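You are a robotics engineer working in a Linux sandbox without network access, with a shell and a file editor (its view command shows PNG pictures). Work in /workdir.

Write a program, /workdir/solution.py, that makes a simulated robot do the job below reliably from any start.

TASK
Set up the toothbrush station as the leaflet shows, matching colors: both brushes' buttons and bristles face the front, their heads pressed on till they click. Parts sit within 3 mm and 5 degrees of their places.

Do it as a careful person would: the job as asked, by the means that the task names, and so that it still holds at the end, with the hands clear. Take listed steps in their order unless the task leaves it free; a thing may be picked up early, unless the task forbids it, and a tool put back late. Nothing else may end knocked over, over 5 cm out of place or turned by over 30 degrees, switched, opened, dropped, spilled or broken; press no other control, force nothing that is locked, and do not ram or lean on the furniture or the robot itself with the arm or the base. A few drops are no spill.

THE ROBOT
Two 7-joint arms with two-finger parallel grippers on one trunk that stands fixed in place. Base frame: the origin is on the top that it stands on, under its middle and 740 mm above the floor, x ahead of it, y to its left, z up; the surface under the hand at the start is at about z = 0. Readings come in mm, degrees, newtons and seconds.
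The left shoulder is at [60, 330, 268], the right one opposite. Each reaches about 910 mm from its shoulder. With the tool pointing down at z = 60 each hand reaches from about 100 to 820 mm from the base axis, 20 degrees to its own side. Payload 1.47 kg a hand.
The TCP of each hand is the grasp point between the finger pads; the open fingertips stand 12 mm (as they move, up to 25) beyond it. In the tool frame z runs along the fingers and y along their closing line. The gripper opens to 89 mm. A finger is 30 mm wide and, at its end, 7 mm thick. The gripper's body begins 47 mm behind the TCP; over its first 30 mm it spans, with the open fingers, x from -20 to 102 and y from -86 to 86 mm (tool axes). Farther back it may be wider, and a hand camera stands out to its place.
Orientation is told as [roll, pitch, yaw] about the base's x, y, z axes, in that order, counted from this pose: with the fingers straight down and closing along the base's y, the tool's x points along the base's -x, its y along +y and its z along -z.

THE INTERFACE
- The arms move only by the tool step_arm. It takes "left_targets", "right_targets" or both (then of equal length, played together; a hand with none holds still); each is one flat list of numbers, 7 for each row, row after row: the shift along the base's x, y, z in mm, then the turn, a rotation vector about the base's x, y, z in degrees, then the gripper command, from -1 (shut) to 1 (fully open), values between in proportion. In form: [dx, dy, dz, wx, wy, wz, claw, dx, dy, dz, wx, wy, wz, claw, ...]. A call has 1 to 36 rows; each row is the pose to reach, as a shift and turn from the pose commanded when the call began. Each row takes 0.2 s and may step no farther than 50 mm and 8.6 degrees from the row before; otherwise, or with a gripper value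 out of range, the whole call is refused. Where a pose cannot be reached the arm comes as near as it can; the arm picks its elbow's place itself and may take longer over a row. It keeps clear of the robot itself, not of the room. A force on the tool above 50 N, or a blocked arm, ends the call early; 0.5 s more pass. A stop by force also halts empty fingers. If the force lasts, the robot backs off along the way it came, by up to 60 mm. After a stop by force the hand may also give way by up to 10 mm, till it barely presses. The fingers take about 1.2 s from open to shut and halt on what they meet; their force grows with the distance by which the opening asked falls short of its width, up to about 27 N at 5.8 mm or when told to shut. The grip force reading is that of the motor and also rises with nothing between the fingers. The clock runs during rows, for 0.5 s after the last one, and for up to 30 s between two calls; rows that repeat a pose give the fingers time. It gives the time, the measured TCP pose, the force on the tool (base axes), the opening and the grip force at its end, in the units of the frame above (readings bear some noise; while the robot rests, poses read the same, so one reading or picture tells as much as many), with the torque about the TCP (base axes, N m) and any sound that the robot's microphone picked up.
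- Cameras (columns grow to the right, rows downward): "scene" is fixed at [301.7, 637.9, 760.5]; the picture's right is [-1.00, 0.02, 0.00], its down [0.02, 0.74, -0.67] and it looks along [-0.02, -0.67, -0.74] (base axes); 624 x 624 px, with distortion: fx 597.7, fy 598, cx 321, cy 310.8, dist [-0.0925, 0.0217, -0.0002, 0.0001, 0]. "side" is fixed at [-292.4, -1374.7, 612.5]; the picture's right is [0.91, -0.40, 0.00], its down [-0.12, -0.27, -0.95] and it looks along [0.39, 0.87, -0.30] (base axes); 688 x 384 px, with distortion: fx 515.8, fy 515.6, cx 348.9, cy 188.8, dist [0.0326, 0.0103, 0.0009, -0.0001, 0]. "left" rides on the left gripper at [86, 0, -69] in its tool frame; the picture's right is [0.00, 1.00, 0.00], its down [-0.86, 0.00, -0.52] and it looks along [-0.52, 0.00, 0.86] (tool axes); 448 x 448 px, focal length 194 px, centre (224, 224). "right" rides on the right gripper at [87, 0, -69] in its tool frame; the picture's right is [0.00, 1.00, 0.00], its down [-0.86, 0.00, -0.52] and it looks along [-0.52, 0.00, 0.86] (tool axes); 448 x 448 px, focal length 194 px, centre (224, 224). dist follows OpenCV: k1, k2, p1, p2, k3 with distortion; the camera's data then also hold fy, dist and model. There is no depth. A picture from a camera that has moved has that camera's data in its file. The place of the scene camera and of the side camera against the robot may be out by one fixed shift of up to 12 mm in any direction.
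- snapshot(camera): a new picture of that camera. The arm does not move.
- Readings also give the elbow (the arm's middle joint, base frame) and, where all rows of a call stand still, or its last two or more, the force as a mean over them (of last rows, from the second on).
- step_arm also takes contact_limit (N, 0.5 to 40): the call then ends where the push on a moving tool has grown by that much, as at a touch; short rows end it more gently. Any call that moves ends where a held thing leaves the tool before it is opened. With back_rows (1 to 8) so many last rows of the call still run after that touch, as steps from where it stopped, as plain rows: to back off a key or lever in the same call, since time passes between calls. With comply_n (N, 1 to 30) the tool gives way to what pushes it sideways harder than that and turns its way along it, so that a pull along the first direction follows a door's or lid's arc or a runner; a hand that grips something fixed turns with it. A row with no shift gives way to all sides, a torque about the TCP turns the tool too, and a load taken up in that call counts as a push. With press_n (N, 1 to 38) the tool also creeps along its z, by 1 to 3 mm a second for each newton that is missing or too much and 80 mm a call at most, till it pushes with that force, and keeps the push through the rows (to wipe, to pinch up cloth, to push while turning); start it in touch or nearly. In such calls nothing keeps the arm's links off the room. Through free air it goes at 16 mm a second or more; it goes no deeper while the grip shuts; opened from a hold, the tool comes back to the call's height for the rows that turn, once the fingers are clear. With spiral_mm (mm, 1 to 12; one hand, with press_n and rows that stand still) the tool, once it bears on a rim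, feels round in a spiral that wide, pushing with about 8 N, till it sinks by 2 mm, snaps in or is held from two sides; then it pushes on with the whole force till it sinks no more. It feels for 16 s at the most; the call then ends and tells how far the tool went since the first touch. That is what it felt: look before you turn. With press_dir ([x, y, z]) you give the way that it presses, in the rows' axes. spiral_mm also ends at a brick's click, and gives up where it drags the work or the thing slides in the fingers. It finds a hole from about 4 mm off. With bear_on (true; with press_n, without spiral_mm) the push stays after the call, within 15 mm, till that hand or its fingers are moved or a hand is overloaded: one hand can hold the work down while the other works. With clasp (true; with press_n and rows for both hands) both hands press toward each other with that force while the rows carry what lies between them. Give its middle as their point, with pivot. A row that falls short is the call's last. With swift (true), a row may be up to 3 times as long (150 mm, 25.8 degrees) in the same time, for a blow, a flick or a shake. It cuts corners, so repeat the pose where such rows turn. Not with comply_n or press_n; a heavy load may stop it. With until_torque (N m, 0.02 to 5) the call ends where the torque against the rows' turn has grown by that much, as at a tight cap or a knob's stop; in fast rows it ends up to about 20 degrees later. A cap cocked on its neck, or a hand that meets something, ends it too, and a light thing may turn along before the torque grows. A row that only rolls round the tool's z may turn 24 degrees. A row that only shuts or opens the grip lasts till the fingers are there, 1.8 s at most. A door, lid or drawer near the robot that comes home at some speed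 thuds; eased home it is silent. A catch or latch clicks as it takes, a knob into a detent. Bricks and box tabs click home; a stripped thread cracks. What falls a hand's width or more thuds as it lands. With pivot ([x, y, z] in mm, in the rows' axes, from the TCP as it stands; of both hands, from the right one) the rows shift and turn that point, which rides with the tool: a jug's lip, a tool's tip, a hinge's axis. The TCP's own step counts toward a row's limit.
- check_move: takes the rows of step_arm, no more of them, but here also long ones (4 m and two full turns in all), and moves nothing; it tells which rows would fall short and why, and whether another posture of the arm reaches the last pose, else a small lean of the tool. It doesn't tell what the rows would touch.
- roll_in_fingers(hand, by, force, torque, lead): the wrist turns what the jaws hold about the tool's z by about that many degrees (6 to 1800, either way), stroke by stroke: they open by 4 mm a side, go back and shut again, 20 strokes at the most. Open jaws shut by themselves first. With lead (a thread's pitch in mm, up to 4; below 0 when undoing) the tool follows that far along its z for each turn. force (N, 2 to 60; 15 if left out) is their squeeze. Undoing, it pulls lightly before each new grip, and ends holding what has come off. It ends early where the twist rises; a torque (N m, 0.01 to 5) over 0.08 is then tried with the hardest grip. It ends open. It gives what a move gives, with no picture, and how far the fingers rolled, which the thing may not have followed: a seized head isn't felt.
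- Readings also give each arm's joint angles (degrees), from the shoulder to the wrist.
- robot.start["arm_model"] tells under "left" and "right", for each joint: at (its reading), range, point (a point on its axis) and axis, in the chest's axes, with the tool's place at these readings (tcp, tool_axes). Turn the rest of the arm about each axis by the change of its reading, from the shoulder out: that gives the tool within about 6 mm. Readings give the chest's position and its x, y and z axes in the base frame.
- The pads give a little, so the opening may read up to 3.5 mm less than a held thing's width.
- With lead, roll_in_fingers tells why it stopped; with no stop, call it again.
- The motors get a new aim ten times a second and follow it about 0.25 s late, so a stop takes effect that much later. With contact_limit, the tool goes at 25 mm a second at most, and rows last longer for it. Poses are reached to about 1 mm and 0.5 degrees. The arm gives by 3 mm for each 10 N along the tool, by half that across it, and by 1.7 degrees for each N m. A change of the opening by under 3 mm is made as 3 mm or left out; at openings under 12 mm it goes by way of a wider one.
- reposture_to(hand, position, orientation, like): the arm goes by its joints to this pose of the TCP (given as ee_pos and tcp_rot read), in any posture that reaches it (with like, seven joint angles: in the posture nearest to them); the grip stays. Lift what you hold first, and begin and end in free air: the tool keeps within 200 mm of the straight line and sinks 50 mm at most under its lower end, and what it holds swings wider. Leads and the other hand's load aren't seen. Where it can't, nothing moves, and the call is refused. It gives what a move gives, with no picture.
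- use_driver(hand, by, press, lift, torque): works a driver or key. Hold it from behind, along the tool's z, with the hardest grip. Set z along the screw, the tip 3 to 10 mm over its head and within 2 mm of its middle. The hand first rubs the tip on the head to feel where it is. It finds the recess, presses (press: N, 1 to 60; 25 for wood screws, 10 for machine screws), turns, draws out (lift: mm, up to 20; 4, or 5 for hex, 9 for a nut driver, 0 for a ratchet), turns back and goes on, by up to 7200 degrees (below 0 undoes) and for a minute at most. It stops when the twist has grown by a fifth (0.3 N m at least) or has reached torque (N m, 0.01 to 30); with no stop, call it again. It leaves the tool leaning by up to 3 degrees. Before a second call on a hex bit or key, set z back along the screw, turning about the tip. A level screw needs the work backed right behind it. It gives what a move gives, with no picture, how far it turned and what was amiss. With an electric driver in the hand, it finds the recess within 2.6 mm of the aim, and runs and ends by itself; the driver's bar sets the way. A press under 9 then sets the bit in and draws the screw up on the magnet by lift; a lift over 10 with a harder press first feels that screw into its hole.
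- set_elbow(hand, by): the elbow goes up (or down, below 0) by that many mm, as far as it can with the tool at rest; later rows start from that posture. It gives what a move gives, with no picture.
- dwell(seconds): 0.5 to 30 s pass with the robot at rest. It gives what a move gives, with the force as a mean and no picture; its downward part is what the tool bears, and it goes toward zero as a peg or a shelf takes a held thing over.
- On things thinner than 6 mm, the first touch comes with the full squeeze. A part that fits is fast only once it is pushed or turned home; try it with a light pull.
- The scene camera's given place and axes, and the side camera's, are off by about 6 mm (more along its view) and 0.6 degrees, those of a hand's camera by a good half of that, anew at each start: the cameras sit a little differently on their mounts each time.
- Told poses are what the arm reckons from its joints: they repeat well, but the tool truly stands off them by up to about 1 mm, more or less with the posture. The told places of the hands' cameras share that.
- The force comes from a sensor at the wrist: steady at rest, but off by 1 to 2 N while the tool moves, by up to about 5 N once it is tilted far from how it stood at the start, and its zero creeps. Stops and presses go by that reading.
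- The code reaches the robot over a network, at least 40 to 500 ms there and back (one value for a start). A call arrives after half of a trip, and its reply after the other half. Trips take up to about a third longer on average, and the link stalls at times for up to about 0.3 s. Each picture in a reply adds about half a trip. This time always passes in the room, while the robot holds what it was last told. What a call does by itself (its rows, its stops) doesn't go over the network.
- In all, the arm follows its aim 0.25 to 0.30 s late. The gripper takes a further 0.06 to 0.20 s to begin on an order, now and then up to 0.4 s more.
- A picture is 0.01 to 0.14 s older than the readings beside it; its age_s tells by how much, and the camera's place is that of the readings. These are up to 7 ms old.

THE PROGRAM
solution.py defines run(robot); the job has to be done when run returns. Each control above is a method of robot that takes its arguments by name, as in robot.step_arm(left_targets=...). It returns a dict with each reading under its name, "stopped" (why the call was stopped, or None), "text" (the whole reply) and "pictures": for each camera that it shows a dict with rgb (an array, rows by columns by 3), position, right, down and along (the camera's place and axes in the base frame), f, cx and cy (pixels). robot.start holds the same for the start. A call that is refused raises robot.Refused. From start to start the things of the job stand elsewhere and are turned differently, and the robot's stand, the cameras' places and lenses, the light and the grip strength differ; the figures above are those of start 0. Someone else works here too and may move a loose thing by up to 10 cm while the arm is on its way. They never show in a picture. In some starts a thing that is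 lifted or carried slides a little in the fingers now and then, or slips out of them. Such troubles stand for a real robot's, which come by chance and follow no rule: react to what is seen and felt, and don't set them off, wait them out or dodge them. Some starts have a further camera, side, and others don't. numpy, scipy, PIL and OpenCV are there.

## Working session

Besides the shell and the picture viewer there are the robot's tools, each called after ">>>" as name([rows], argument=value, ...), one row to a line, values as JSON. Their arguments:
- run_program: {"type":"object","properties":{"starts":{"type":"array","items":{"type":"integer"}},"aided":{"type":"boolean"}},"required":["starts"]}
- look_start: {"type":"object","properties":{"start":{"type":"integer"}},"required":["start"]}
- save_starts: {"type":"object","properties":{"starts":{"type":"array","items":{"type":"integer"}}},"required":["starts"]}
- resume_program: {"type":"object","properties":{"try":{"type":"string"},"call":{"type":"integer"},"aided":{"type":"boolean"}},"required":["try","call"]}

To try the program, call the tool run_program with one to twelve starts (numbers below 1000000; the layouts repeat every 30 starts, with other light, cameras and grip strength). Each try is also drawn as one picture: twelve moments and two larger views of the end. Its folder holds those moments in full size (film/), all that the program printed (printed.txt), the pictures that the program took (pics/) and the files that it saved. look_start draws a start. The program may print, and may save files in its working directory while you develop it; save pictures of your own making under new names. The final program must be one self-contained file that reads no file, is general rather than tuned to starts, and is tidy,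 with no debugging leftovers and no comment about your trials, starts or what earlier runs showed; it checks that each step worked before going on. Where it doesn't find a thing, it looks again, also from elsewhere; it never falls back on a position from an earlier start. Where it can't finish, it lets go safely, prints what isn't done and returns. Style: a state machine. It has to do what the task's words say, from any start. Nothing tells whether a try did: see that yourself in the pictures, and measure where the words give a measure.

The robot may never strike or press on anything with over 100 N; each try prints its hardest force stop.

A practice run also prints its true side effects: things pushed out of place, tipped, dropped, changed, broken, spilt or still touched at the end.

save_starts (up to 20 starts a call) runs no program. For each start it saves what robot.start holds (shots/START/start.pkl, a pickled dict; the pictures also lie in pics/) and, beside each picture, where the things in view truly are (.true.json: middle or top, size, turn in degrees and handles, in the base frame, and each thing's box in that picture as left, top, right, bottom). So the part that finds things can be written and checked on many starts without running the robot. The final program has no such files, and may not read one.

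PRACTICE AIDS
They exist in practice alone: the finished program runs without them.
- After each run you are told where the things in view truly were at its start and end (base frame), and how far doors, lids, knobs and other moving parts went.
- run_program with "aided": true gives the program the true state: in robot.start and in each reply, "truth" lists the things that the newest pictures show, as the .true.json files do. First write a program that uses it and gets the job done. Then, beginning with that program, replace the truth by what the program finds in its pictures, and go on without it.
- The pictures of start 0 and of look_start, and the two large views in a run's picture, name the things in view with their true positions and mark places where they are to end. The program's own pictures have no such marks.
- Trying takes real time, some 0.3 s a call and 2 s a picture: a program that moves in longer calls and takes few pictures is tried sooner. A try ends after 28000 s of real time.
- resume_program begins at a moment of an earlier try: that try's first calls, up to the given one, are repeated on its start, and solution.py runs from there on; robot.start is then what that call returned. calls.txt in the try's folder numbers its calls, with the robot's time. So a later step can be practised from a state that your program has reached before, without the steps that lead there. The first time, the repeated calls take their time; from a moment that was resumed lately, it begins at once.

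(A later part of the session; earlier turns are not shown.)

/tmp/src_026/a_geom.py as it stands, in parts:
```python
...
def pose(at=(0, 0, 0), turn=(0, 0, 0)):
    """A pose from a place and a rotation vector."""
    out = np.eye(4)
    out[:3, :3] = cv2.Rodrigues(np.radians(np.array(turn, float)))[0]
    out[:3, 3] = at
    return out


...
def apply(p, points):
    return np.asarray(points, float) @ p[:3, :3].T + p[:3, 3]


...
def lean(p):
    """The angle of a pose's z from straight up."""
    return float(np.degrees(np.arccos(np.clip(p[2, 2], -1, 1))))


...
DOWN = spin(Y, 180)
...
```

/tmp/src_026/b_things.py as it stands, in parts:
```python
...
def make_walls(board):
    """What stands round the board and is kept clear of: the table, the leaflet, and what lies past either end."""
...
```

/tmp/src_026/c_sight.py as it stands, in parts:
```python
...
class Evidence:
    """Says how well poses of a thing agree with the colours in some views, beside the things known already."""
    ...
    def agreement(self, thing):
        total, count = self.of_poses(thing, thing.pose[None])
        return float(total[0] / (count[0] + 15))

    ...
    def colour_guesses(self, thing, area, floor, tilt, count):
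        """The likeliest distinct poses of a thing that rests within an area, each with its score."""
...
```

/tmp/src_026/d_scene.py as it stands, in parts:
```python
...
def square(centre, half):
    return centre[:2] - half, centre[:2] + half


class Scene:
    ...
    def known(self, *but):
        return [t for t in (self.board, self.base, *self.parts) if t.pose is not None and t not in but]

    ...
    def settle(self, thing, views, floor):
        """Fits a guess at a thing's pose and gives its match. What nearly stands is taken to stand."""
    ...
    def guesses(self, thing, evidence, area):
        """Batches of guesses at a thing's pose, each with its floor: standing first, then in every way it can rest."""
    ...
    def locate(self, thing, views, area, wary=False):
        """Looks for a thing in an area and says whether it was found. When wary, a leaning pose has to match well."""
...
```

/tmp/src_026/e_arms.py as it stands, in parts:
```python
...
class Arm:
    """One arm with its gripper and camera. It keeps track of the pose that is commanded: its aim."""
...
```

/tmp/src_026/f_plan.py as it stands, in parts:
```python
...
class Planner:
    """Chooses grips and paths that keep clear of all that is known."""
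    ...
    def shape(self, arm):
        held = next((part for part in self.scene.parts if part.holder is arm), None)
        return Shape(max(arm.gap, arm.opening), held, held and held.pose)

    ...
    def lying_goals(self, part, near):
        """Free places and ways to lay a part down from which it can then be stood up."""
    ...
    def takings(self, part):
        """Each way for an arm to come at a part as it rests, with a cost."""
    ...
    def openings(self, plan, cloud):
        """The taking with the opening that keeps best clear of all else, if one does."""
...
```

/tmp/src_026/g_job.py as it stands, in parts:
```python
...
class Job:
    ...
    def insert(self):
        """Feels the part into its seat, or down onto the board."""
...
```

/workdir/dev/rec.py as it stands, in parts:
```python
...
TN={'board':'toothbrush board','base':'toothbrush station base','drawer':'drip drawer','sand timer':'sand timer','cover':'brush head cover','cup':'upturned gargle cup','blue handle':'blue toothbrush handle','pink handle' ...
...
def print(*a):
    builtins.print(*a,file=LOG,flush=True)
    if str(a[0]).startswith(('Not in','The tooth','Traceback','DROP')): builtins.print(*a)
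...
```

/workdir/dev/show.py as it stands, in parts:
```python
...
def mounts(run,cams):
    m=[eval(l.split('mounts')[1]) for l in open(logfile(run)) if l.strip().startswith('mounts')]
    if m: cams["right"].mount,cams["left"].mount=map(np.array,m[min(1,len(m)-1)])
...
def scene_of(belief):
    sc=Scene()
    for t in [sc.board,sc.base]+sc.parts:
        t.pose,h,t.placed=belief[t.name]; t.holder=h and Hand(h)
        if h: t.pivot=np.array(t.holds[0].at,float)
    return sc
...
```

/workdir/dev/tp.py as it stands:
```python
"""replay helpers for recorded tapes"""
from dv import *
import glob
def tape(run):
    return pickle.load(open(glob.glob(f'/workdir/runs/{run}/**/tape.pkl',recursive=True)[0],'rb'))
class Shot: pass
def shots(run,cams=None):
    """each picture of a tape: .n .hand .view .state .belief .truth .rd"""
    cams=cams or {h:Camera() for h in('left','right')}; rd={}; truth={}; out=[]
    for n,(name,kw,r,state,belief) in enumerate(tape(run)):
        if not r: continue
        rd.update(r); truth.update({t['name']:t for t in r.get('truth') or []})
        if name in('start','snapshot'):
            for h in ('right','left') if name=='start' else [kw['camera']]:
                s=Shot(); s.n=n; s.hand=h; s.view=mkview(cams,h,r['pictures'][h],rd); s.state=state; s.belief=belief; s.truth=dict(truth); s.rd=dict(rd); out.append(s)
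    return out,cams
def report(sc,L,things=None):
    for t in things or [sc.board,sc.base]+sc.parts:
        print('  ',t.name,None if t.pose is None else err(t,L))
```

>>> run_program(starts=[61,65,68,74], aided=true)

```text
start 61: the program ran to its end; ended at 786 s after 373 calls; force stops 0; side effects: none; picture: runs/026_start61/film.png
truly, at the start (base frame, mm): blue toothbrush handle middle [428.0, 240.0, 91.0], turned -70.0 degrees; pink toothbrush handle middle [428.0, 160.0, 91.0], turned -115.0 degrees; green brush head middle [356.0, -230.0, 48.0], turned -90.0 degrees; yellow brush head middle [276.0, -230.0, 48.0], turned -90.0 degrees; brush head cover middle [410.0, -352.0, 65.0], turned -148.0 degrees; upturned gargle cup middle [267.0, 310.0, 48.0], turned -34.0 degrees; sand timer middle [337.0, 133.0, 49.0], turned 174.0 degrees; drip drawer middle [195.0, 191.0, 18.0], turned -31.0 degrees; blue brush head middle [276.0, -299.0, 49.0], turned -110.0 degrees; pink brush head middle [356.0, -301.0, 49.0], turned -65.0 degrees; toothbrush station base middle [398.0, -30.0, 34.0], turned -90.0 degrees; toothbrush board middle [358.0, -30.0, 11.0], turned -90.0 degrees; toothbrush station leaflet middle [640.0, -68.0, 133.0], turned -89.0 degrees; blue guest towel middle [349.0, -552.0, 22.0], its own corners [[425.0, -649.0, 3.0], [329.0, -586.0, 3.0], [217.0, -589.0, 34.0], [402.0, -405.0, 13.0]], 30% lying open
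truly, at the end (base frame, mm): blue toothbrush handle middle [380.0, 1.0, 117.0], turned -90.0 degrees; pink toothbrush handle middle [380.0, -60.0, 117.0], turned -89.0 degrees; green brush head middle [396.0, -110.0, 82.0], turned -90.0 degrees; yellow brush head middle [396.0, -134.0, 82.0], turned -89.0 degrees; brush head cover middle [398.0, -122.0, 90.0], turned -118.0 degrees; upturned gargle cup middle [399.0, 63.0, 75.0], turned -35.0 degrees; sand timer middle [469.0, 13.0, 36.0], turned 20.0 degrees; drip drawer middle [372.0, -30.0, 22.0], turned -90.0 degrees; blue brush head middle [298.0, -73.0, 16.0], turned -88.0 degrees; pink brush head middle [355.0, -301.0, 48.0], turned -65.0 degrees; blue guest towel middle [349.0, -552.0, 22.0], its own corners [[425.0, -649.0, 3.0], [329.0, -586.0, 3.0], [217.0, -589.0, 34.0], [402.0, -404.0, 13.0]], 30% lying open; lavender guest soap middle [417.0, 430.0, 19.0], turned -86.0 degrees; bamboo drain grid middle [450.0, 528.0, 19.0], turned -2.0 degrees; lavender guest soap middle [483.0, 430.0, 19.0], turned -93.0 degrees; china soap dish middle [575.0, 480.0, 18.0], turned -90.0 degrees; soap board middle [563.0, 480.0, 4.0], turned -90.0 degrees
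DROP sand timer near [430.1 -30.  127.8]
DROP test: gave up on sand timer
DROP blue head near [369.8 -22.6 269.7]
DROP test: out of time
Not in place: sand timer, blue head, pink head

start 65: the program ran to its end; ended at 767 s after 521 calls; force stops 0; side effects: none; picture: runs/026_start65/film.png
truly, at the start (base frame, mm): blue toothbrush handle middle [428.0, 190.0, 91.0], turned -70.0 degrees; pink toothbrush handle middle [428.0, 110.0, 91.0], turned -115.0 degrees; green brush head middle [356.0, -280.0, 48.0], turned -90.0 degrees; yellow brush head middle [276.0, -280.0, 48.0], turned -90.0 degrees; brush head cover middle [415.0, -263.0, 64.0], turned -117.0 degrees; upturned gargle cup middle [277.0, 248.0, 48.0], turned -126.0 degrees; sand timer middle [355.0, 118.0, 48.0], turned 99.0 degrees; drip drawer middle [168.0, 108.0, 15.0], turned 121.0 degrees; blue brush head middle [276.0, -349.0, 49.0], turned -110.0 degrees; pink brush head middle [356.0, -351.0, 49.0], turned -65.0 degrees; toothbrush station base middle [398.0, -80.0, 34.0], turned -90.0 degrees; toothbrush board middle [358.0, -80.0, 11.0], turned -90.0 degrees; toothbrush station leaflet middle [640.0, -103.0, 133.0], turned -92.0 degrees
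truly, at the end (base frame, mm): blue toothbrush handle middle [380.0, -50.0, 117.0], turned -90.0 degrees; pink toothbrush handle middle [380.0, -110.0, 117.0], turned -90.0 degrees; green brush head middle [395.0, -160.0, 82.0], turned -89.0 degrees; yellow brush head middle [396.0, -183.0, 82.0], turned -90.0 degrees; brush head cover middle [398.0, -171.0, 90.0], turned -86.0 degrees; upturned gargle cup middle [398.0, 13.0, 75.0], turned -126.0 degrees; sand timer middle [379.0, 100.0, 20.0], turned -149.0 degrees; drip drawer middle [371.0, -79.0, 22.0], turned -90.0 degrees; blue brush head middle [275.0, -349.0, 48.0], turned -110.0 degrees; pink brush head middle [355.0, -351.0, 48.0], turned -65.0 degrees; bamboo drain grid middle [450.0, 478.0, 19.0], turned -2.0 degrees; blue guest towel middle [349.0, -602.0, 22.0], its own corners [[425.0, -699.0, 3.0], [329.0, -636.0, 3.0], [217.0, -639.0, 35.0], [402.0, -454.0, 12.0]], 30% lying open; lavender guest soap middle [417.0, 380.0, 19.0], turned -86.0 degrees; lavender guest soap middle [483.0, 380.0, 19.0], turned -93.0 degrees; china soap dish middle [575.0, 430.0, 18.0], turned -90.0 degrees; soap board middle [563.0, 430.0, 4.0], turned -90.0 degrees
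DROP sand timer near [401.1  -5.  127.2]
DROP test: gave up on sand timer
DROP green head near [ 396.  -159.6  123.1]
DROP blue handle near [417.7 137.6 230.6]
DROP test: out of time
Not in place: sand timer, blue head, pink head

start 68: the program ran to its end; ended at 705 s after 391 calls; force stops 0; side effects: none; picture: runs/026_start68/film.png
truly, at the start (base frame, mm): blue toothbrush handle middle [428.0, 190.0, 91.0], turned -70.0 degrees; pink toothbrush handle middle [428.0, 110.0, 91.0], turned -115.0 degrees; green brush head middle [356.0, -280.0, 48.0], turned -90.0 degrees; yellow brush head middle [276.0, -280.0, 48.0], turned -90.0 degrees; brush head cover middle [477.0, -197.0, 64.0], turned -178.0 degrees; upturned gargle cup middle [249.0, 214.0, 48.0], turned -66.0 degrees; sand timer middle [464.0, 141.0, 48.0], turned -94.0 degrees; drip drawer middle [158.0, 109.0, 14.0], turned 102.0 degrees; blue brush head middle [276.0, -349.0, 48.0], turned -110.0 degrees; pink brush head middle [356.0, -351.0, 48.0], turned -65.0 degrees; toothbrush station base middle [398.0, -80.0, 34.0], turned -90.0 degrees; toothbrush board middle [358.0, -80.0, 11.0], turned -90.0 degrees; toothbrush station leaflet middle [635.0, -162.0, 133.0], turned -91.0 degrees; lavender guest soap middle [417.0, 380.0, 19.0], turned -86.0 degrees; lavender guest soap middle [483.0, 380.0, 19.0], turned -93.0 degrees
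truly, at the end (base frame, mm): blue toothbrush handle middle [381.0, -50.0, 117.0], turned -88.0 degrees; pink toothbrush handle middle [381.0, -110.0, 117.0], turned -89.0 degrees; green brush head middle [397.0, -160.0, 82.0], turned -89.0 degrees; yellow brush head middle [397.0, -184.0, 82.0], turned -90.0 degrees; brush head cover middle [399.0, -172.0, 90.0], turned -164.0 degrees; upturned gargle cup middle [399.0, 12.0, 75.0], turned -66.0 degrees; sand timer middle [474.0, -85.0, 41.0], turned -115.0 degrees; drip drawer middle [373.0, -79.0, 22.0], turned -90.0 degrees; blue brush head middle [379.0, -49.0, 220.0], turned -90.0 degrees; pink brush head middle [379.0, -109.0, 220.0], turned -90.0 degrees; bamboo drain grid middle [450.0, 478.0, 19.0], turned -2.0 degrees; blue guest towel middle [349.0, -602.0, 22.0], its own corners [[425.0, -699.0, 3.0], [329.0, -636.0, 3.0], [217.0, -639.0, 35.0], [402.0, -454.0, 13.0]], 30% lying open; lavender guest soap middle [417.0, 380.0, 19.0], turned -86.0 degrees; lavender guest soap middle [483.0, 380.0, 19.0], turned -93.0 degrees; china soap dish middle [575.0, 430.0, 18.0], turned -90.0 degrees; soap board middle [563.0, 430.0, 4.0], turned -90.0 degrees
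DROP sand timer near [429.5 -79.3 121.1]
DROP test: gave up on sand timer
DROP yellow head near [ 397.  -183.2  127.9]
DROP cover near [ 400.7 -171.1  201. ]
Not in place: sand timer

start 74: the program ran to its end; ended at 776 s after 454 calls; force stops 0; side effects: none; picture: runs/026_start74/film.png
truly, at the start (base frame, mm): blue toothbrush handle middle [428.0, 240.0, 91.0], turned -70.0 degrees; pink toothbrush handle middle [428.0, 160.0, 91.0], turned -115.0 degrees; green brush head middle [356.0, -230.0, 48.0], turned -90.0 degrees; yellow brush head middle [276.0, -230.0, 48.0], turned -90.0 degrees; brush head cover middle [412.0, -348.0, 64.0], turned -32.0 degrees; upturned gargle cup middle [227.0, 337.0, 48.0], turned -125.0 degrees; sand timer middle [491.0, -11.0, 49.0], turned 63.0 degrees; drip drawer middle [167.0, 174.0, 15.0], turned -47.0 degrees; blue brush head middle [276.0, -299.0, 48.0], turned -110.0 degrees; pink brush head middle [356.0, -301.0, 48.0], turned -65.0 degrees; toothbrush station base middle [398.0, -30.0, 34.0], turned -90.0 degrees; blue guest towel middle [348.0, -552.0, 22.0], its own corners [[424.0, -650.0, 3.0], [329.0, -587.0, 3.0], [216.0, -589.0, 34.0], [402.0, -405.0, 13.0]], 30% lying open; toothbrush station leaflet middle [642.0, -127.0, 133.0], turned -88.0 degrees; toothbrush board middle [358.0, -30.0, 11.0], turned -90.0 degrees
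truly, at the end (base frame, mm): blue toothbrush handle middle [379.0, 0.0, 117.0], turned -90.0 degrees; pink toothbrush handle middle [380.0, -60.0, 117.0], turned -90.0 degrees; green brush head middle [395.0, -110.0, 82.0], turned -93.0 degrees; yellow brush head middle [395.0, -134.0, 82.0], turned -89.0 degrees; brush head cover middle [397.0, -121.0, 90.0], turned -8.0 degrees; upturned gargle cup middle [398.0, 62.0, 75.0], turned -123.0 degrees; sand timer middle [428.0, -30.0, 75.0], turned 63.0 degrees; drip drawer middle [371.0, -29.0, 22.0], turned -90.0 degrees; blue brush head middle [275.0, -299.0, 48.0], turned -110.0 degrees; pink brush head middle [355.0, -301.0, 48.0], turned -65.0 degrees; blue guest towel middle [348.0, -552.0, 22.0], its own corners [[424.0, -650.0, 3.0], [329.0, -587.0, 3.0], [216.0, -589.0, 34.0], [402.0, -404.0, 12.0]], 30% lying open; lavender guest soap middle [417.0, 430.0, 19.0], turned -86.0 degrees; bamboo drain grid middle [450.0, 528.0, 19.0], turned -2.0 degrees; lavender guest soap middle [483.0, 430.0, 19.0], turned -93.0 degrees; china soap dish middle [575.0, 480.0, 18.0], turned -90.0 degrees; soap board middle [563.0, 480.0, 4.0], turned -90.0 degrees
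DROP cup near [289.  236.9 188.9]
DROP blue handle near [388.9  53.6 231.6]
DROP test: out of time
Not in place: blue head, pink head
```

```bash
cd /workdir/dev; cat > cl.sh <<'E'
#!/bin/bash
# very compact log: cl.sh RUN from to
grep -v -E '^ +(fits|mounts)' /workdir/runs/$1/log.txt | awk -v a=${2:-0} -v b=${3:-9999} '{if($1 ~ /^[0-9]+$/) t=$1+0} t>=a && t<=b' | grep -v -E '^ +#' | grep -v -E ' (CARRY|RELEASE|LOSE|INSERT|PRESS) |CHOOSE +0.0s *$' | awk '/^        [a-z]/{ if($0 ~ /MISSING/ || $0 ~ /lean [0-9.]*\/([2-9][0-9]|1[0-9][0-9])/ || $0 ~ /err \[[^]]*[0-9][0-9]\./) print; next}1' | sed -e 's/ | base err [^|]*lean [0-9./]* *\(|\|$\)/ \1/' -e 's/  */ /g' -e 's/ open .* \(SEAT\|ASIDE\)/ \1/' -e 's/^ *\([0-9]*\) [0-9]* \([A-Z_]*\) [0-9.]*s/\1 \2/' | cut -c1-${4:-135}
E
bash cl.sh 026_start61 100 420
```

```text
110 VERIFY drawer err [-0.6 -0.4 0.6] yaw 0.1 lean 1.9/0 | off [0.8 1.2 2.2 0.1] placed True
116 CHOOSE sand timer left hold z68 pick [ 0. 0. 0. 35.3 271.7] place [ -0.2 0.2 0.1 44.1 449.2] SEAT
123 APPROACH sand timer err [-0.4 0.1 -0.8] lean 0.0/0 
128 GRASP sand timer err [-0.3 -0.1 -1. ] lean 0.1/0 
DROP sand timer near [430.1 -30. 127.8]
133 RECOVER 
 FORGET sand timer
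153 FIND 
 sand timer err [ 0.1 -0.1 -1.2] lean 119.3/117
 FORGET sand timer
153 CHOOSE 
188 FIND 
 sand timer err [-0.7 -0.4 0.3] lean 118.3/117
 FORGET sand timer
188 CHOOSE 
220 FIND 
 sand timer err [-0.7 -0.3 -0. ] lean 118.2/117
 FORGET sand timer
220 CHOOSE 
251 FIND 
 sand timer err [-1. -0.4 0. ] lean 61.6/117
DROP test: gave up on sand timer
258 CHOOSE yellow head right hold z68 pick [ -0.1 0. -92.8 118. 174.8] place [ -0.1 -0.2 -89.9 120.5 327.1] SEAT
264 APPROACH yellow head err [ 0.3 0.4 -0.1] yaw -1.8 lean 0.2/0 
268 GRASP yellow head err [ 0.5 0.5 -0.1] yaw -0.9 lean 0.6/0 
272 ALIGN yellow head err [ 0.3 -0.7 -0.5] yaw -0.8 lean 0.3/0 | in hand [-0.6 -0.7 0.9] [ 0.1 -0.2 0.1]
280 VERIFY yellow head err [0.8 0.7 0.3] yaw -0.5 lean 0.9/0 | off [0. 0.8 0.9 0.4] placed True
280 CHOOSE green head right hold z68 pick [ -0.2 0. -87.6 106.5 245.1] place [ -0.1 -0.2 -89.9 123.5 339.2] SEAT
286 APPROACH green head err [ 0.3 0.3 -0.1] yaw 2.0 lean 0.3/0 
291 GRASP green head err [0.5 0.4 0.1] yaw -0.3 lean 0.3/1 
 FORGET sand timer
295 ALIGN green head err [ 0.5 0.7 -1.1] yaw 0.2 lean 0.1/0 | in hand [ 0.1 -0. -0.6] [-0.2 0.1 0.2]
295 REPLAN 
313 FIND 
 sand timer err [-1.2 -0.6 0.2] lean 62.4/117
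320 REPLAN green head right hold z68 pick [ 0. 0. -50.1 22.6 425.2] place [ -0.1 -0. -89.7 123.2 339.4] SEAT
326 ALIGN green head err [ 0.2 -0.4 -0.8] yaw 0.1 lean 0.7/0 | in hand [-0.2 -0.7 0.7] [ 0.3 -0.7 -0. ]
 FORGET sand timer
333 VERIFY green head err [ 0. 0.5 -0.1] yaw 0.1 lean 0.7/0 | off [0. 0.3 0.7 0.1] placed True
352 FIND 
 sand timer err [-0.8 -0.5 -0.8] lean 62.6/117
359 CHOOSE cover right hold z104 pick [ 0. 0. -30. 26.3 297.3] place [ 0. -0.2 0. 31.6 347.5] SEAT
367 APPROACH cover err [ 0.1 -0.3 -0.7] lean 0.1/0 
371 GRASP cover err [-0.4 -0.4 -0.3] lean 0.1/0 
 FORGET sand timer
376 ALIGN cover err [-0.2 -0.6 0.4] lean 0.3/0 | in hand [0.6 0. 0. ] [-0.1 0.2 0. ]
376 REPLAN 
394 FIND 
 sand timer MISSING
401 REPLAN cover right hold z104 pick [ -0. 0.1 -49.9 22.5 425.3] place [ 0.1 -0.3 -0. 31.7 347. ] SEAT
406 ALIGN cover err [-0.6 -1. 0.3] lean 0.3/1 | in hand [ 0.9 -0.5 -0.2] [-0. 0.2 0.2]
416 VERIFY cover err [-0.9 0.2 -0. ] lean 1.7/0 | off [-0.1 2.2 1.8 0. ] placed True
```

```bash
cd /workdir/dev; bash cl.sh 026_start65 100 400 | head -70; echo; bash cl.sh 026_start68 100 330 | head -50
```

```text
102 APPROACH drawer err [-0.1 0.5 0. ] yaw 1.3 lean 6.6/5 
105 GRASP drawer err [1. 0.5 0.1] yaw 0.3 lean 6.6/5 
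111 ALIGN drawer err [ 0.6 0.7 -1.1] yaw -0.2 lean 0.6/1 | in hand [-1.7 0.7 0.5] [ 0.7 -0.5 -0. ]
116 VERIFY drawer err [ 0.1 -0.1 -0.5] yaw 0.3 lean 0.3/0 | off [90. 5. 0.2 0.2] placed False
116 CHOOSE drawer right hold z10 pick [ -0. 0.3 0.3 54.5 231.5] place [ 0.1 0.2 0.1 43.2 290.6] SEAT
121 APPROACH drawer err [-0. -0.3 -0.1] yaw 0.1 lean 0.0/0 
125 GRASP drawer err [-0. -0.1 0.1] yaw -0.2 lean 0.0/0 
138 VERIFY drawer err [-0.3 -0.1 -0. ] yaw -0.2 lean 1.9/0 | off [-0. 1.1 2.1 0.3] placed True
143 CHOOSE sand timer left hold z68 pick [ 0.1 0. 30. 65.6 294.2] place [ 0.1 0.2 0.1 47.9 484.7] SEAT
149 APPROACH sand timer err [-0.4 0.7 0. ] lean 0.1/0 
153 GRASP sand timer err [-0.1 0. 0. ] lean 0.1/0 
DROP sand timer near [401.1 -5. 127.2]
157 RECOVER 
 FORGET sand timer
174 FIND 
 sand timer MISSING
211 FIND 
 sand timer MISSING
252 FIND 
 sand timer MISSING
291 FIND 
 sand timer MISSING
DROP test: gave up on sand timer
299 CHOOSE yellow head right hold z68 pick [ -0.1 0.1 -90.6 104. 159.9] place [ 0.1 0.2 -89.9 113.6 307.6] SEAT
304 APPROACH yellow head err [-0.4 1.2 -1.5] yaw -0.6 lean 0.3/0 
307 GRASP yellow head err [ 0.2 1.2 -1.4] yaw -0.6 lean 0.3/0 
310 ALIGN yellow head err [ 0.5 0.4 -1.9] yaw -0.0 lean 0.8/1 | in hand [-0.1 -0.1 0.3] [ 0.5 -0.5 -0.1]
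317 VERIFY yellow head err [-0.3 0.9 -0.7] yaw -0.0 lean 0.7/0 | off [-0. 0.9 0.7 0.1] placed True
317 CHOOSE cover right hold z104 pick [ 0. 0.1 -30. 40.7 306.4] place [ -0. -0. -30. 26.1 360.3] ASIDE
324 APPROACH cover err [-0.2 0.6 -2.4] lean 0.1/0 
328 GRASP cover err [-0.8 0.6 -2.4] lean 0.7/0 
330 ALIGN cover err [ 0.3 0.3 -1.9] lean 0.5/1 | in hand [-0.7 0.5 -0.8] [-0.3 0.2 -0. ]
336 VERIFY cover err [ 0.1 0.9 -2. ] lean 0.0/0 | off [-26.1 204.2 0.2 0. ] placed False
336 CHOOSE green head right hold z68 pick [ -0.1 0.1 -89.4 99.2 232.9] place [ 0.1 0.2 -89.9 116.9 317.2] SEAT
341 APPROACH green head err [-0.6 0.9 -2.5] yaw 0.6 lean 0.3/0 
345 GRASP green head err [ 0.5 0.8 -2.6] yaw 0.6 lean 0.2/0 
DROP green head near [ 396. -159.6 123.1]
350 RECOVER 
 FORGET green head
363 FIND 
 sand timer MISSING
 green head err [-0.4 1.3 -0.5] yaw 72.4 lean 89.8/90
363 CHOOSE green head right hold z68 pick [ 37.7 28.6 -76.6 75.6 426.7] place [ 22.5 39. -210. 214.9 299.6] ASIDE
372 APPROACH green head err [-1.6 2. -0.3] yaw 72.1 lean 89.8/90 
375 GRASP green head err [-6.6 -1. 0.7] yaw 85.6 lean 89.8/91 
382 ALIGN green head err [ 1.9 5.4 -1.2] yaw -2.0 lean 0.1/10 | in hand [-0.1 -6.1 0.1] [-0.1 -0.1 0.2]
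 FORGET green head
396 FIND 
 sand timer MISSING
 green head err [-0.4 0.6 -2.1] yaw 1.8 lean 94.3/94
396 CHOOSE green head right hold z16 pick [ -4.4 -1.1 -237.6 283.8 158.7] place [ -1. 1. -225. 288.5 370.5] ASIDE

103 APPROACH drawer err [-1.4 -0.3 -0.5] yaw 0.5 lean 6.1/6 
106 GRASP drawer err [-1.4 -0.4 -0.7] yaw 0.5 lean 6.1/5 
115 ALIGN drawer err [ 0.9 -0.2 1.2] yaw 0.2 lean 2.3/0 | in hand [ 1. -0.3 0.6] [-0.4 -2.6 0.1]
121 VERIFY drawer err [ 0.7 0.5 -0.6] yaw 0.7 lean 0.3/0 | off [90.3 4.7 0.2 0.6] placed False
126 CHOOSE drawer right hold z10 pick [ -0.3 0.1 0.7 54.4 231.1] place [ -0.2 0.2 0.1 43.3 291.1] SEAT
133 APPROACH drawer err [ 0.6 -0.1 -0.6] yaw 0.1 lean 0.0/0 
136 GRASP drawer err [ 0.6 -0.4 -0.6] yaw 0.1 lean 0.0/0 
151 VERIFY drawer err [-0.4 -0.5 0.7] yaw -0.2 lean 2.9/0 | off [-1. 1.4 3.1 0.2] placed True
158 CHOOSE sand timer left hold z68 pick [ 0. 10. 0. 22.7 417.8] place [ -7.3 7.3 45.1 88.2 482.8] SEAT
164 APPROACH sand timer err [-0. 0.8 0.3] lean 0.0/0 
168 GRASP sand timer err [0.1 0.9 0.5] lean 0.0/0 
DROP sand timer near [429.5 -79.3 121.1]
175 RECOVER 
 FORGET sand timer
192 FIND 
 sand timer err [-0. -2.2 -6.2] lean 124.8/128
192 CHOOSE cover right hold z104 pick [ -0.1 0.4 -15. 32.6 381. ] place [ -0. -0. -15. 19.2 360.8] ASIDE
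218 APPROACH cover err [ 0. -0. -0.4] lean 0.5/0 
221 GRASP cover err [ 0.1 0.3 -0.5] lean 0.5/0 
224 ALIGN cover err [-0.2 -0.1 -0. ] lean 0.5/1 | in hand [-0.7 -0.3 0.5] [-0.4 0.5 0.3]
230 VERIFY cover err [-0.8 0.4 1.1] lean 0.1/0 | off [-25.6 148.9 0.2 0. ] placed False
 FORGET sand timer
230 CHOOSE 
252 FIND 
 sand timer err [-32.1 4.6 -10.4] lean 6.4/128
 FORGET sand timer
252 CHOOSE 
272 FIND 
 sand timer err [-34.2 1.1 -8.9] lean 10.2/128
 FORGET sand timer
272 CHOOSE 
291 FIND 
 sand timer err [-36.1 1.6 -8.5] lean 12.3/128
DROP test: gave up on sand timer
291 CHOOSE yellow head right hold z68 pick [ -0.1 -0. -90.4 103.8 159.6] place [ -0.1 -0.1 -89.9 113.6 307.5] SEAT
298 APPROACH yellow head err [-0.3 0.6 -0.1] yaw -0.4 lean 0.2/0 
302 GRASP yellow head err [-0.1 0.6 0. ] yaw -0.4 lean 0.2/0 
DROP yellow head near [ 397. -183.2 127.9]
306 RECOVER 
 FORGET yellow head
320 FIND 
 sand timer err [-36.1 1.6 -8.5] lean 12.3/128
 yellow head err [-6.4 -4. -8.9] yaw 162.7 lean 69.0/85
320 CHOOSE green head right hold z68 pick [ -0.2 0.1 -88. 97.8 233.5] place [ -0. 0. -90. 75.9 299.5] ASIDE
330 APPROACH green head err [-0.5 0.6 -0.1] yaw 1.5 lean 0.3/0 
```

```bash
cd /workdir/dev; export OMP_NUM_THREADS=1; cat > pn.sh <<'E'
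#!/bin/bash
# picture numbers between two times
awk -v a=$2 -v b=$3 '{if($1 ~ /^[0-9]+$/) t=$1+0} t>=a && t<b && /picture/ {printf "%s ", substr($1,2)}' /workdir/runs/$1/log.txt; echo
E
bash pn.sh 026_start65 157 174; bash pn.sh 026_start61 133 153; bash pn.sh 026_start68 175 192;  bash pn.sh 026_start68 230 252; python show.py 026_start65 $(bash pn.sh 026_start65 157 174) x1.4 raw; cp /tmp/m.png /tmp/m1.png; python show.py 026_start61 $(bash pn.sh 026_start61 133 153) x1.4 raw; cp /tmp/m.png /tmp/m2.png; python show.py 026_start68 $(bash pn.sh 026_start68 175 192) x1.4 raw; python -c "
import cv2,numpy as np
a=[cv2.imread(f'/tmp/{n}.png') for n in ('m1','m2','m')]; w=max(x.shape[1] for x in a)
cv2.imwrite('/tmp/m.png',np.vstack([np.pad(x,((0,0),(0,w-x.shape[1]),(0,0)))[60:500] for x in a]))"; grep -c . /tmp/mc1.log; grep BAD /tmp/mc1.log | cut -c1-200
```

```text
94 97 100 
68 71 74 
98 101 104 
117 120 123 126 
127
8 21 green head BAD [  -5. -148.] [1.  0.2] ['cover:up', '-', '-', '-'] [] sim 87 cpu 22
18 26 cover BAD [  27. -196.] [ 1. -0.] ['up', 'seat', 'seat', 'seat', 'seat', 'seat', 'seat'] ['FELL SHORT [ 407.8 -299.9  121.5]', 'FELL SHORT [ 424.2 -299.9  149.5]'] sim 78 cpu 21
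19 17 cover BAD [ -78. -137.] [ 0.6 -0.8] ['-', '-', '-'] [] sim 70 cpu 30
23 1 blue handle BAD [ 69. 193.] [ 0.4 -0.9] ['up', 'seat', 'seat'] ['FELL SHORT [394.4 248.7 117.4]', 'FELL SHORT [406.5 237.6 144.6]'] sim 73 cpu 17
25 15 yellow head BAD [-137. -163.] [ 0.2 -1. ] [] [] sim 143 cpu 16
37 4 blue handle BAD [ 90. 206.] [ 1. -0.] ['lay', 'up', 'seat', 'seat'] [] sim 106 cpu 16
57 1 blue handle BAD [ 25. 155.] [-1.   0.2] ['up', 'seat', 'seat', 'seat', 'seat'] [] sim 81 cpu 13
62 13 pink handle BAD [-113.  -13.] [ 0.3 -0.9] ['up', 'seat', 'seat', 'seat', 'seat', 'seat', 'seat', 'seat', 'seat', 'seat'] [] sim 99 cpu 18
75 19 yellow head BAD [-113. -115.] [-0.6 -0.8] [] [] sim 142 cpu 16
90 19 cover BAD [ -18. -171.] [-0.9  0.3] ['-', '-', '-'] [] sim 68 cpu 29
95 13 cup BAD [-42. 196.] [-0.9  0.4] ['up', 'up', 'up', 'up', 'up', 'up', 'up', 'up', 'up', 'up'] ['FELL SHORT [306.7 207.5 449.9]', 'FELL SHORT [295.5 194.3 449.9]', 'FELL SHORT [306.5 207.4 450.3]'
100 23 blue head BAD [-70. -92.] [0. 1.] ['-', '-', '-'] [] sim 69 cpu 24
107 3 pink handle BAD [-28. 160.] [0.9 0.5] ['lay', 'up', 'seat', 'seat'] [] sim 103 cpu 14
112 5 yellow head BAD [ -68. -149.] [-1.  -0.2] ['green :up', 'cover:up', '-', '-', '-'] [] sim 327 cpu 58
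116 7 yellow head BAD [ -62. -117.] [ 0.4 -0.9] [] [] sim 142 cpu 16
```

View /tmp/m.png

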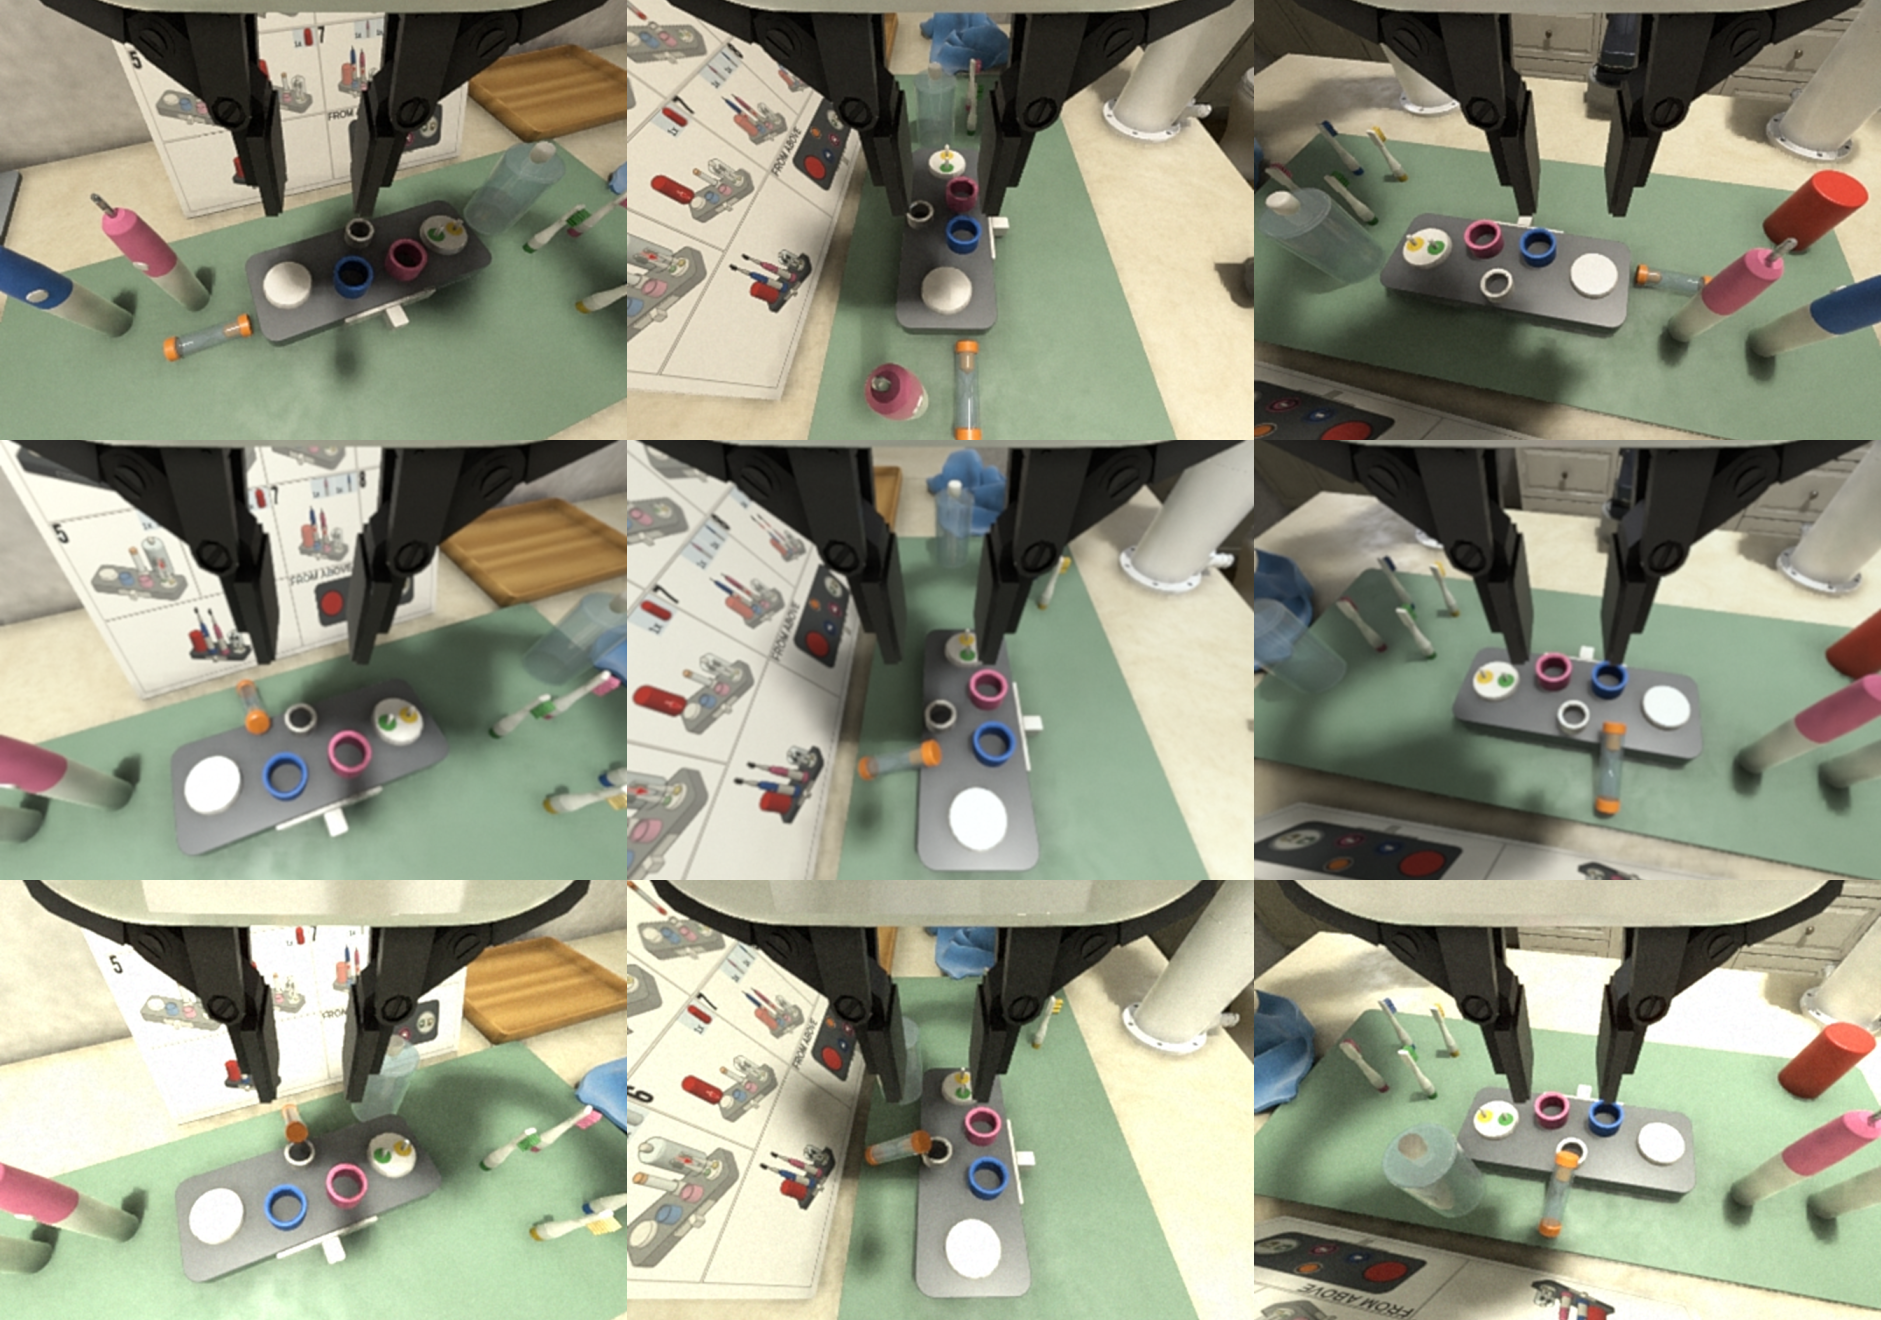

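```bash
cd /workdir/dev; export OMP_NUM_THREADS=1; awk '{if($1 ~ /^[0-9]+$/) t=$1+0} t==153' ../runs/026_start61/log.txt | grep '#' | cut -c1-200 | head -5; cat > rp.py <<'E'
"""replay helpers: state of a run at a picture"""
from show import *
class FakeRobot:
    class Refused(Exception): pass
    def check_move(s,**k): return dict(text='every row')
def at(run,n):
    S,cams=shots(run); mounts(run,cams); s=next(x for x in S if x.n==n); sc=scene_of(s.belief); sc.walls=make_walls(sc.board)
    rd=dict(tape(run)[0][2]); rd.update(s.rd); arms=[Arm(FakeRobot(),rd,'right',-1),Arm(FakeRobot(),rd,'left',1)]
    return S,s,sc,Planner(sc,arms,lambda a:None)
def views(S,*ns): return [s.view for s in S if s.n in ns]
def part(sc,name): return next(p for p in sc.parts if p.name==name)
E
cat > /tmp/d2.py <<'E'
import sys; sys.path.insert(0,'/workdir/dev')
from rp import *
S,s,sc,P=at('026_start65',100); t=part(sc,'sand timer'); V=views(S,94,97,100); area=square(np.array([401,-5]),200)
ev=Evidence(V,sc.known(t))
for batch in sc.guesses(t,ev,area):
    for floor,t.pose in batch:
        c0=t.centre; l0=lean(t.pose); m=sc.settle(t,V,floor); print(floor,c0,round(l0),'->',t.centre,round(lean(t.pose)),'%.2f %.0f %.2f'%(m.share,m.length,ev.agreement(t)))
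print([ (round(a),apply(g,t.middle)) for a,g in ev.colour_guesses(t,area,8,90,3)])
print(s.truth[TN[t.name]])
S,s,sc,P=at('026_start61',74); t=part(sc,'sand timer'); V=views(S,68,71,74); print(sc.locate(t,V,square(np.array([430,-30]),200),True),t.centre,lean(t.pose),t.pose[:3,2])
cloud=P.cloud(sc.known(t)); tk=sorted(P.takings(t),key=lambda x:x[0]); print(len(tk))
print([(round(c),p.arm.name,p.hold.at[2],round(lean(t.pose@p.grip@DOWN))) for c,p in tk if list(P.openings(p,cloud))][:20]); print(len(P.lying_goals(t,t.centre)))
E
python /tmp/d2.py
```

```text
      #75 r rows 21 lim None at [329.6, -469.7, 379.5] [0.1, 0.0, -49.9] miss [-0.4  0.3 -0.5] F [0.1, -0.1, 0.1] gap 30.0 elb 385 J7 -97  
      #77 l rows 16 lim None at [428.7, 12.7, 225.5] [0.0, 0.0, 20.2] miss [-0.4 -0.2  0.5] F [0.3, -0.2, 0.0] gap 36.0 elb 557 J7 -120  
      #78 picture left 
      #80 l rows 15 lim None at [469.3, -26.8, 225.5] [-0.1, 0.1, 90.0] miss [0.2 0.3 0.5] F [0.2, -0.1, 0.0] gap 36.0 elb 538 J7 -54  
      #81 picture left 
8.5 [430.1 200.5  48.2] 0 -> [428.7 200.5  48.2] 0 0.33 64 -0.61
8.5 [432.  116.2  48.2] 0 -> [433.1 111.   48.2] 0 0.41 71 -0.78
8.0 [379.  101.8  18.4] 91 -> [378.9 101.   15.7] 94 0.53 583 0.68
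8.0 [378.7 101.1  18.7] 94 -> [378.7 100.8  16.1] 86 0.53 585 0.68
0 [378.8 102.2  16.8] 92 -> [378.9 101.1  15.4] 94 0.53 585 0.65
0 [378.5 101.4  18.2] 92 -> [378.7 100.8  16. ] 86 0.53 584 0.66
34.0 [454.3 224.7  53.6] 103 -> [451.3 227.4  55.2] 103 0.07 117 -0.28
[(97, array([377. , 103.5,  18.8])), (93, array([377. , 102.5,  18.8])), (52, array([386.2,  32.7,  18.8]))]
{'name': 'sand timer', 'centre': [379.0, 100.0, 20.0], 'size': [22.0, 22.0, 80.0], 'yaw': -100.0, 'tilt': 90, 'foot_top_z': [8.0, 31.0]}
True [469.1  12.9  34.9] 119.19509031364461 [ 0.9  0.1 -0.5]
216
[(14, 'left', 45, 1), (15, 'right', 45, 1), (15, 'left', 45, 14), (17, 'left', 45, 16), (18, 'right', 45, 14), (18, 'left', 68, 1), (18, 'right', 45, 16), (19, 'right', 68, 1), (19, 'right', 45, 1), (19, 'left', 45, 1), (20, 'left', 68, 14), (21, 'left', 68, 16), (22, 'left', 45, 20), (22, 'right', 68, 16), (22, 'left', 45, 13), (22, 'left', 45, 13), (22, 'right', 45, 20), (23, 'right', 45, 16), (23, 'right', 68, 14), (23, 'right', 45, 13)]
12
```

```bash
cd /workdir/dev; bash cl.sh 026_start65 396 800 125 | grep -v -E 'sand timer MISSING|GRASP' | head -48; echo; bash cl.sh 026_start68 320 700 125 | grep -v -E 'sand timer|GRASP|ALIGN' | head -36
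```

```text
396 FIND 
 green head err [-0.4 0.6 -2.1] yaw 1.8 lean 94.3/94
396 CHOOSE green head right hold z16 pick [ -4.4 -1.1 -237.6 283.8 158.7] place [ -1. 1. -225. 288.5 370.5] ASIDE
408 APPROACH green head err [ 0.4 1.1 -2.1] yaw 1.4 lean 94.3/94 
416 ALIGN green head err [ 0.3 1.4 -0.9] yaw -1.6 lean 89.0/89 | in hand [-0.4 -1.2 -0.7] [ 3.3 -1. -0.3]
421 VERIFY green head err [1.4 0.5 1.2] yaw 1.2 lean 90.1/94 | off [-28.1 249.4 90.3 134.9] placed False
434 CHOOSE green head left hold z16 pick [ -0.8 0.8 134.1 186.9 252.7] place [ 0. 1.1 90. 146.1 252.1] ASIDE
441 APPROACH green head err [-0.1 0.3 1.3] yaw 1.3 lean 90.1/94 
448 ALIGN green head err [-1.4 1.1 -1. ] yaw 3.1 lean 94.2/94 | in hand [-0.2 1.1 -0.1] [-1.8 4.2 -0.2]
454 VERIFY green head err [-0.4 0.8 1.2] yaw 0.8 lean 90.1/94 | off [-28.3 256. 90.1 90.4] placed False
454 CHOOSE green head left hold z16 pick [-45.5 12.7 96.4 116.4 178.7] place [ 31.8 -31.8 45. 130.1 324.7] ASIDE
461 APPROACH green head err [0.1 0.9 1.4] yaw 0.5 lean 90.1/94 
471 ALIGN green head err [-2.1 -1.6 -1.5] yaw 10.5 lean 1.8/3 | in hand [1.4 5.1 0.8] [ 0.1 -1.5 1.7]
476 VERIFY green head err [-1.6 -1.3 -0.3] yaw 0.5 lean 0.2/0 | off [-34.6 286.6 0.2 20.5] placed False
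482 CHOOSE green head right hold z68 pick [ -0.1 0.2 -69.5 136.2 376. ] place [ 0. 0.4 -90. 117. 318.1] SEAT
488 APPROACH green head err [-1.1 1. -0.4] yaw -2.5 lean 0.1/0 
496 ALIGN green head err [ 0.2 2.8 -0.3] yaw -1.0 lean 1.3/0 | in hand [ 1.7 -0. 0.4] [-0.3 -1.1 0. ]
503 VERIFY green head err [-0.1 1.5 -0.8] yaw -1.0 lean 0.5/0 | off [-0.1 0.9 0.5 0. ] placed True
503 CHOOSE cover right hold z104 pick [ -0. -0. -29.9 25.9 359.3] place [ 0. 0.4 0. 25.1 329.2] SEAT
509 APPROACH cover err [-0.7 1.1 -1.1] lean 0.0/0 
517 ALIGN cover err [-0.2 0.3 -1.1] lean 0.9/0 | in hand [-0.9 0.3 -0.3] [0.3 0.5 0.1]
526 VERIFY cover err [ 0.7 -0.7 -0.6] lean 1.2/0 | off [-0.1 2.8 1.5 0. ] placed True
530 CHOOSE cup left hold z68 pick [ -0.1 0.1 15. 35.4 168.3] place [ 0. 0.4 15. 58. 399. ] SEAT
536 APPROACH cup err [-0.3 0.8 0.5] lean 0.2/0 
545 ALIGN cup err [-0.2 1.4 0.5] lean 1.6/0 | in hand [-0.2 0.7 -0.6] [ 0.1 1.4 -0.2]
551 VERIFY cup err [ 0.4 0.7 -0.4] lean 1.1/0 | off [0.1 0.4 0.7 0. ] placed True
551 CHOOSE pink handle left hold z128 pick [ -0.1 -0. -11.2 19.5 374. ] place [ 0. 0.4 15. 68.8 492.8] SEAT
556 APPROACH pink handle err [-0.5 1. 0.1] yaw -0.9 lean 0.1/0 
566 ALIGN pink handle err [-0.1 0.2 -0.3] yaw -0.6 lean 0.6/0 | in hand [ 0.1 0.2 -0.4] [ 0.2 0.2 -0.4]
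572 VERIFY pink handle err [-0.4 1. 0.2] yaw -0.2 lean 0.4/0 | off [0. 0.2 0.1 0.2] placed True
572 CHOOSE blue handle left hold z128 pick [ 0. -0.1 49.7 70.4 341.2] place [ 0. 0.4 30. 79.7 448.3] SEAT
578 APPROACH blue handle err [-0.7 0.8 -0.2] yaw -0.2 lean 0.1/0 
DROP blue handle near [417.7 137.6 230.6]
587 RECOVER 
 FORGET blue handle
598 FIND 
 sand timer err [ 0.5 0.7 -4.2] lean 92.5/90
 blue handle err [0.3 0.6 0.9] yaw -16.4 lean 90.6/90
598 CHOOSE blue handle left hold z66 pick [-20.6 -22.6 135.4 132.7 147.4] place [-15.5 58. 195. 196. 479.3] ASIDE
608 APPROACH blue handle err [-0.3 0.9 0.1] yaw -16.2 lean 90.5/90 
618 ALIGN blue handle err [-0.2 -0.5 0.1] yaw -88.7 lean 1.2/0 | in hand [0.8 0. 0.2] [-0.3 1.1 -0.3]
624 VERIFY blue handle err [ 0.9 -0.3 -0.5] yaw -144.1 lean 0.1/0 | off [-26.8 309.8 0.5 55.2] placed False
624 CHOOSE blue handle left hold z128 pick [ -0. -0.1 319.9 333.1 261.3] place [ 0. 0.4 15. 64.7 448.3] SEAT
632 APPROACH blue handle err [ 0.3 0.2 -0.7] yaw 178.9 lean 0.1/0 
644 CHOOSE blue handle right hold z128 pick [ -0. -0.1 -62.1 125.6 598.4] place [ 0. 0.4 30. 11.1 383.7] SEAT
650 APPROACH blue handle err [-0.1 1. -0.9] yaw 135.5 lean 0.2/0 
656 CHOOSE blue handle left hold z128 pick [ -0.1 -0.1 194.5 207.4 259.5] place [ 0. 0.4 -30. 19.7 448.3] SEAT
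661 APPROACH blue handle err [ 0.2 -0. -1. ] yaw 156.4 lean 0.0/0 

320 FIND 
 yellow head err [-6.4 -4. -8.9] yaw 162.7 lean 69.0/85
320 CHOOSE green head right hold z68 pick [ -0.2 0.1 -88. 97.8 233.5] place [ -0. 0. -90. 75.9 299.5] ASIDE
330 APPROACH green head err [-0.5 0.6 -0.1] yaw 1.5 lean 0.3/0 
343 VERIFY green head err [-0.3 0.8 0.2] yaw -0.4 lean 0.2/0 | off [-34.6 260.5 0.3 1.6] placed False
 FORGET yellow head
343 CHOOSE 
357 FIND 
 yellow head MISSING
395 FIND 
 yellow head MISSING
440 FIND 
 yellow head err [-9.6 -1.1 1. ] yaw 143.5 lean 87.7/85
449 CHOOSE yellow head right hold z16 pick [ -6.3 42.7 -2.3 21.4 348.5] place [-39. -22.5 -60. 135. 246.4] ASIDE
455 APPROACH yellow head err [-8.9 -0.8 1.1] yaw 141.5 lean 87.0/85 
464 RECOVER 
 FORGET yellow head
479 FIND 
 yellow head err [ 0.3 -0.9 -0.6] yaw -21.5 lean 86.1/85
479 CHOOSE yellow head right hold z16 pick [ -33.5 -45.3 -209. 284. 157. ] place [ 15. 26. -210. 220.7 239.3] ASIDE
488 APPROACH yellow head err [ 0.9 -0.9 -0.5] yaw -22.2 lean 86.1/85 
505 VERIFY yellow head err [ 1.3 -0.3 0.6] yaw 6.5 lean 0.2/0 | off [-35.2 157.9 0.5 60.7] placed False
505 CHOOSE yellow head right hold z68 pick [ -0.1 -0.1 -150.5 187.1 163.6] place [ -0.1 0.4 -89.8 113.4 310.8] SEAT
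511 APPROACH yellow head err [0.1 0.3 0.5] yaw 1.4 lean 0.1/0 
526 VERIFY yellow head err [-0.2 0.6 0.7] yaw 0.2 lean 0.7/0 | off [0.1 1. 0.5 0. ] placed True
526 CHOOSE green head right hold z68 pick [ -0.2 -0.2 -91.4 77.5 298.1] place [ -0.1 0.4 -89.8 116.7 320.3] SEAT
531 APPROACH green head err [0.2 0.9 0.3] yaw -0.2 lean 0.1/0 
547 VERIFY green head err [-0.1 1. 0.6] yaw -0.7 lean 0.7/0 | off [0. 0.5 0.7 0.1] placed True
547 CHOOSE cover right hold z104 pick [ -0. 0.1 -15.1 19.3 360. ] place [ -0.1 0.4 0.2 24.8 331.6] SEAT
553 APPROACH cover err [-0.8 0.4 1. ] lean 0.2/0 
DROP cover near [ 400.7 -171.1 201. ]
562 RECOVER 
 FORGET cover
574 FIND 
581 CHOOSE cup left hold z68 pick [ -0.3 0.2 15. 46.1 158.8] place [ -0.1 0.4 15.2 58.1 400.2] SEAT
587 APPROACH cup err [-0.6 0.2 0.5] lean 0.4/0 
```

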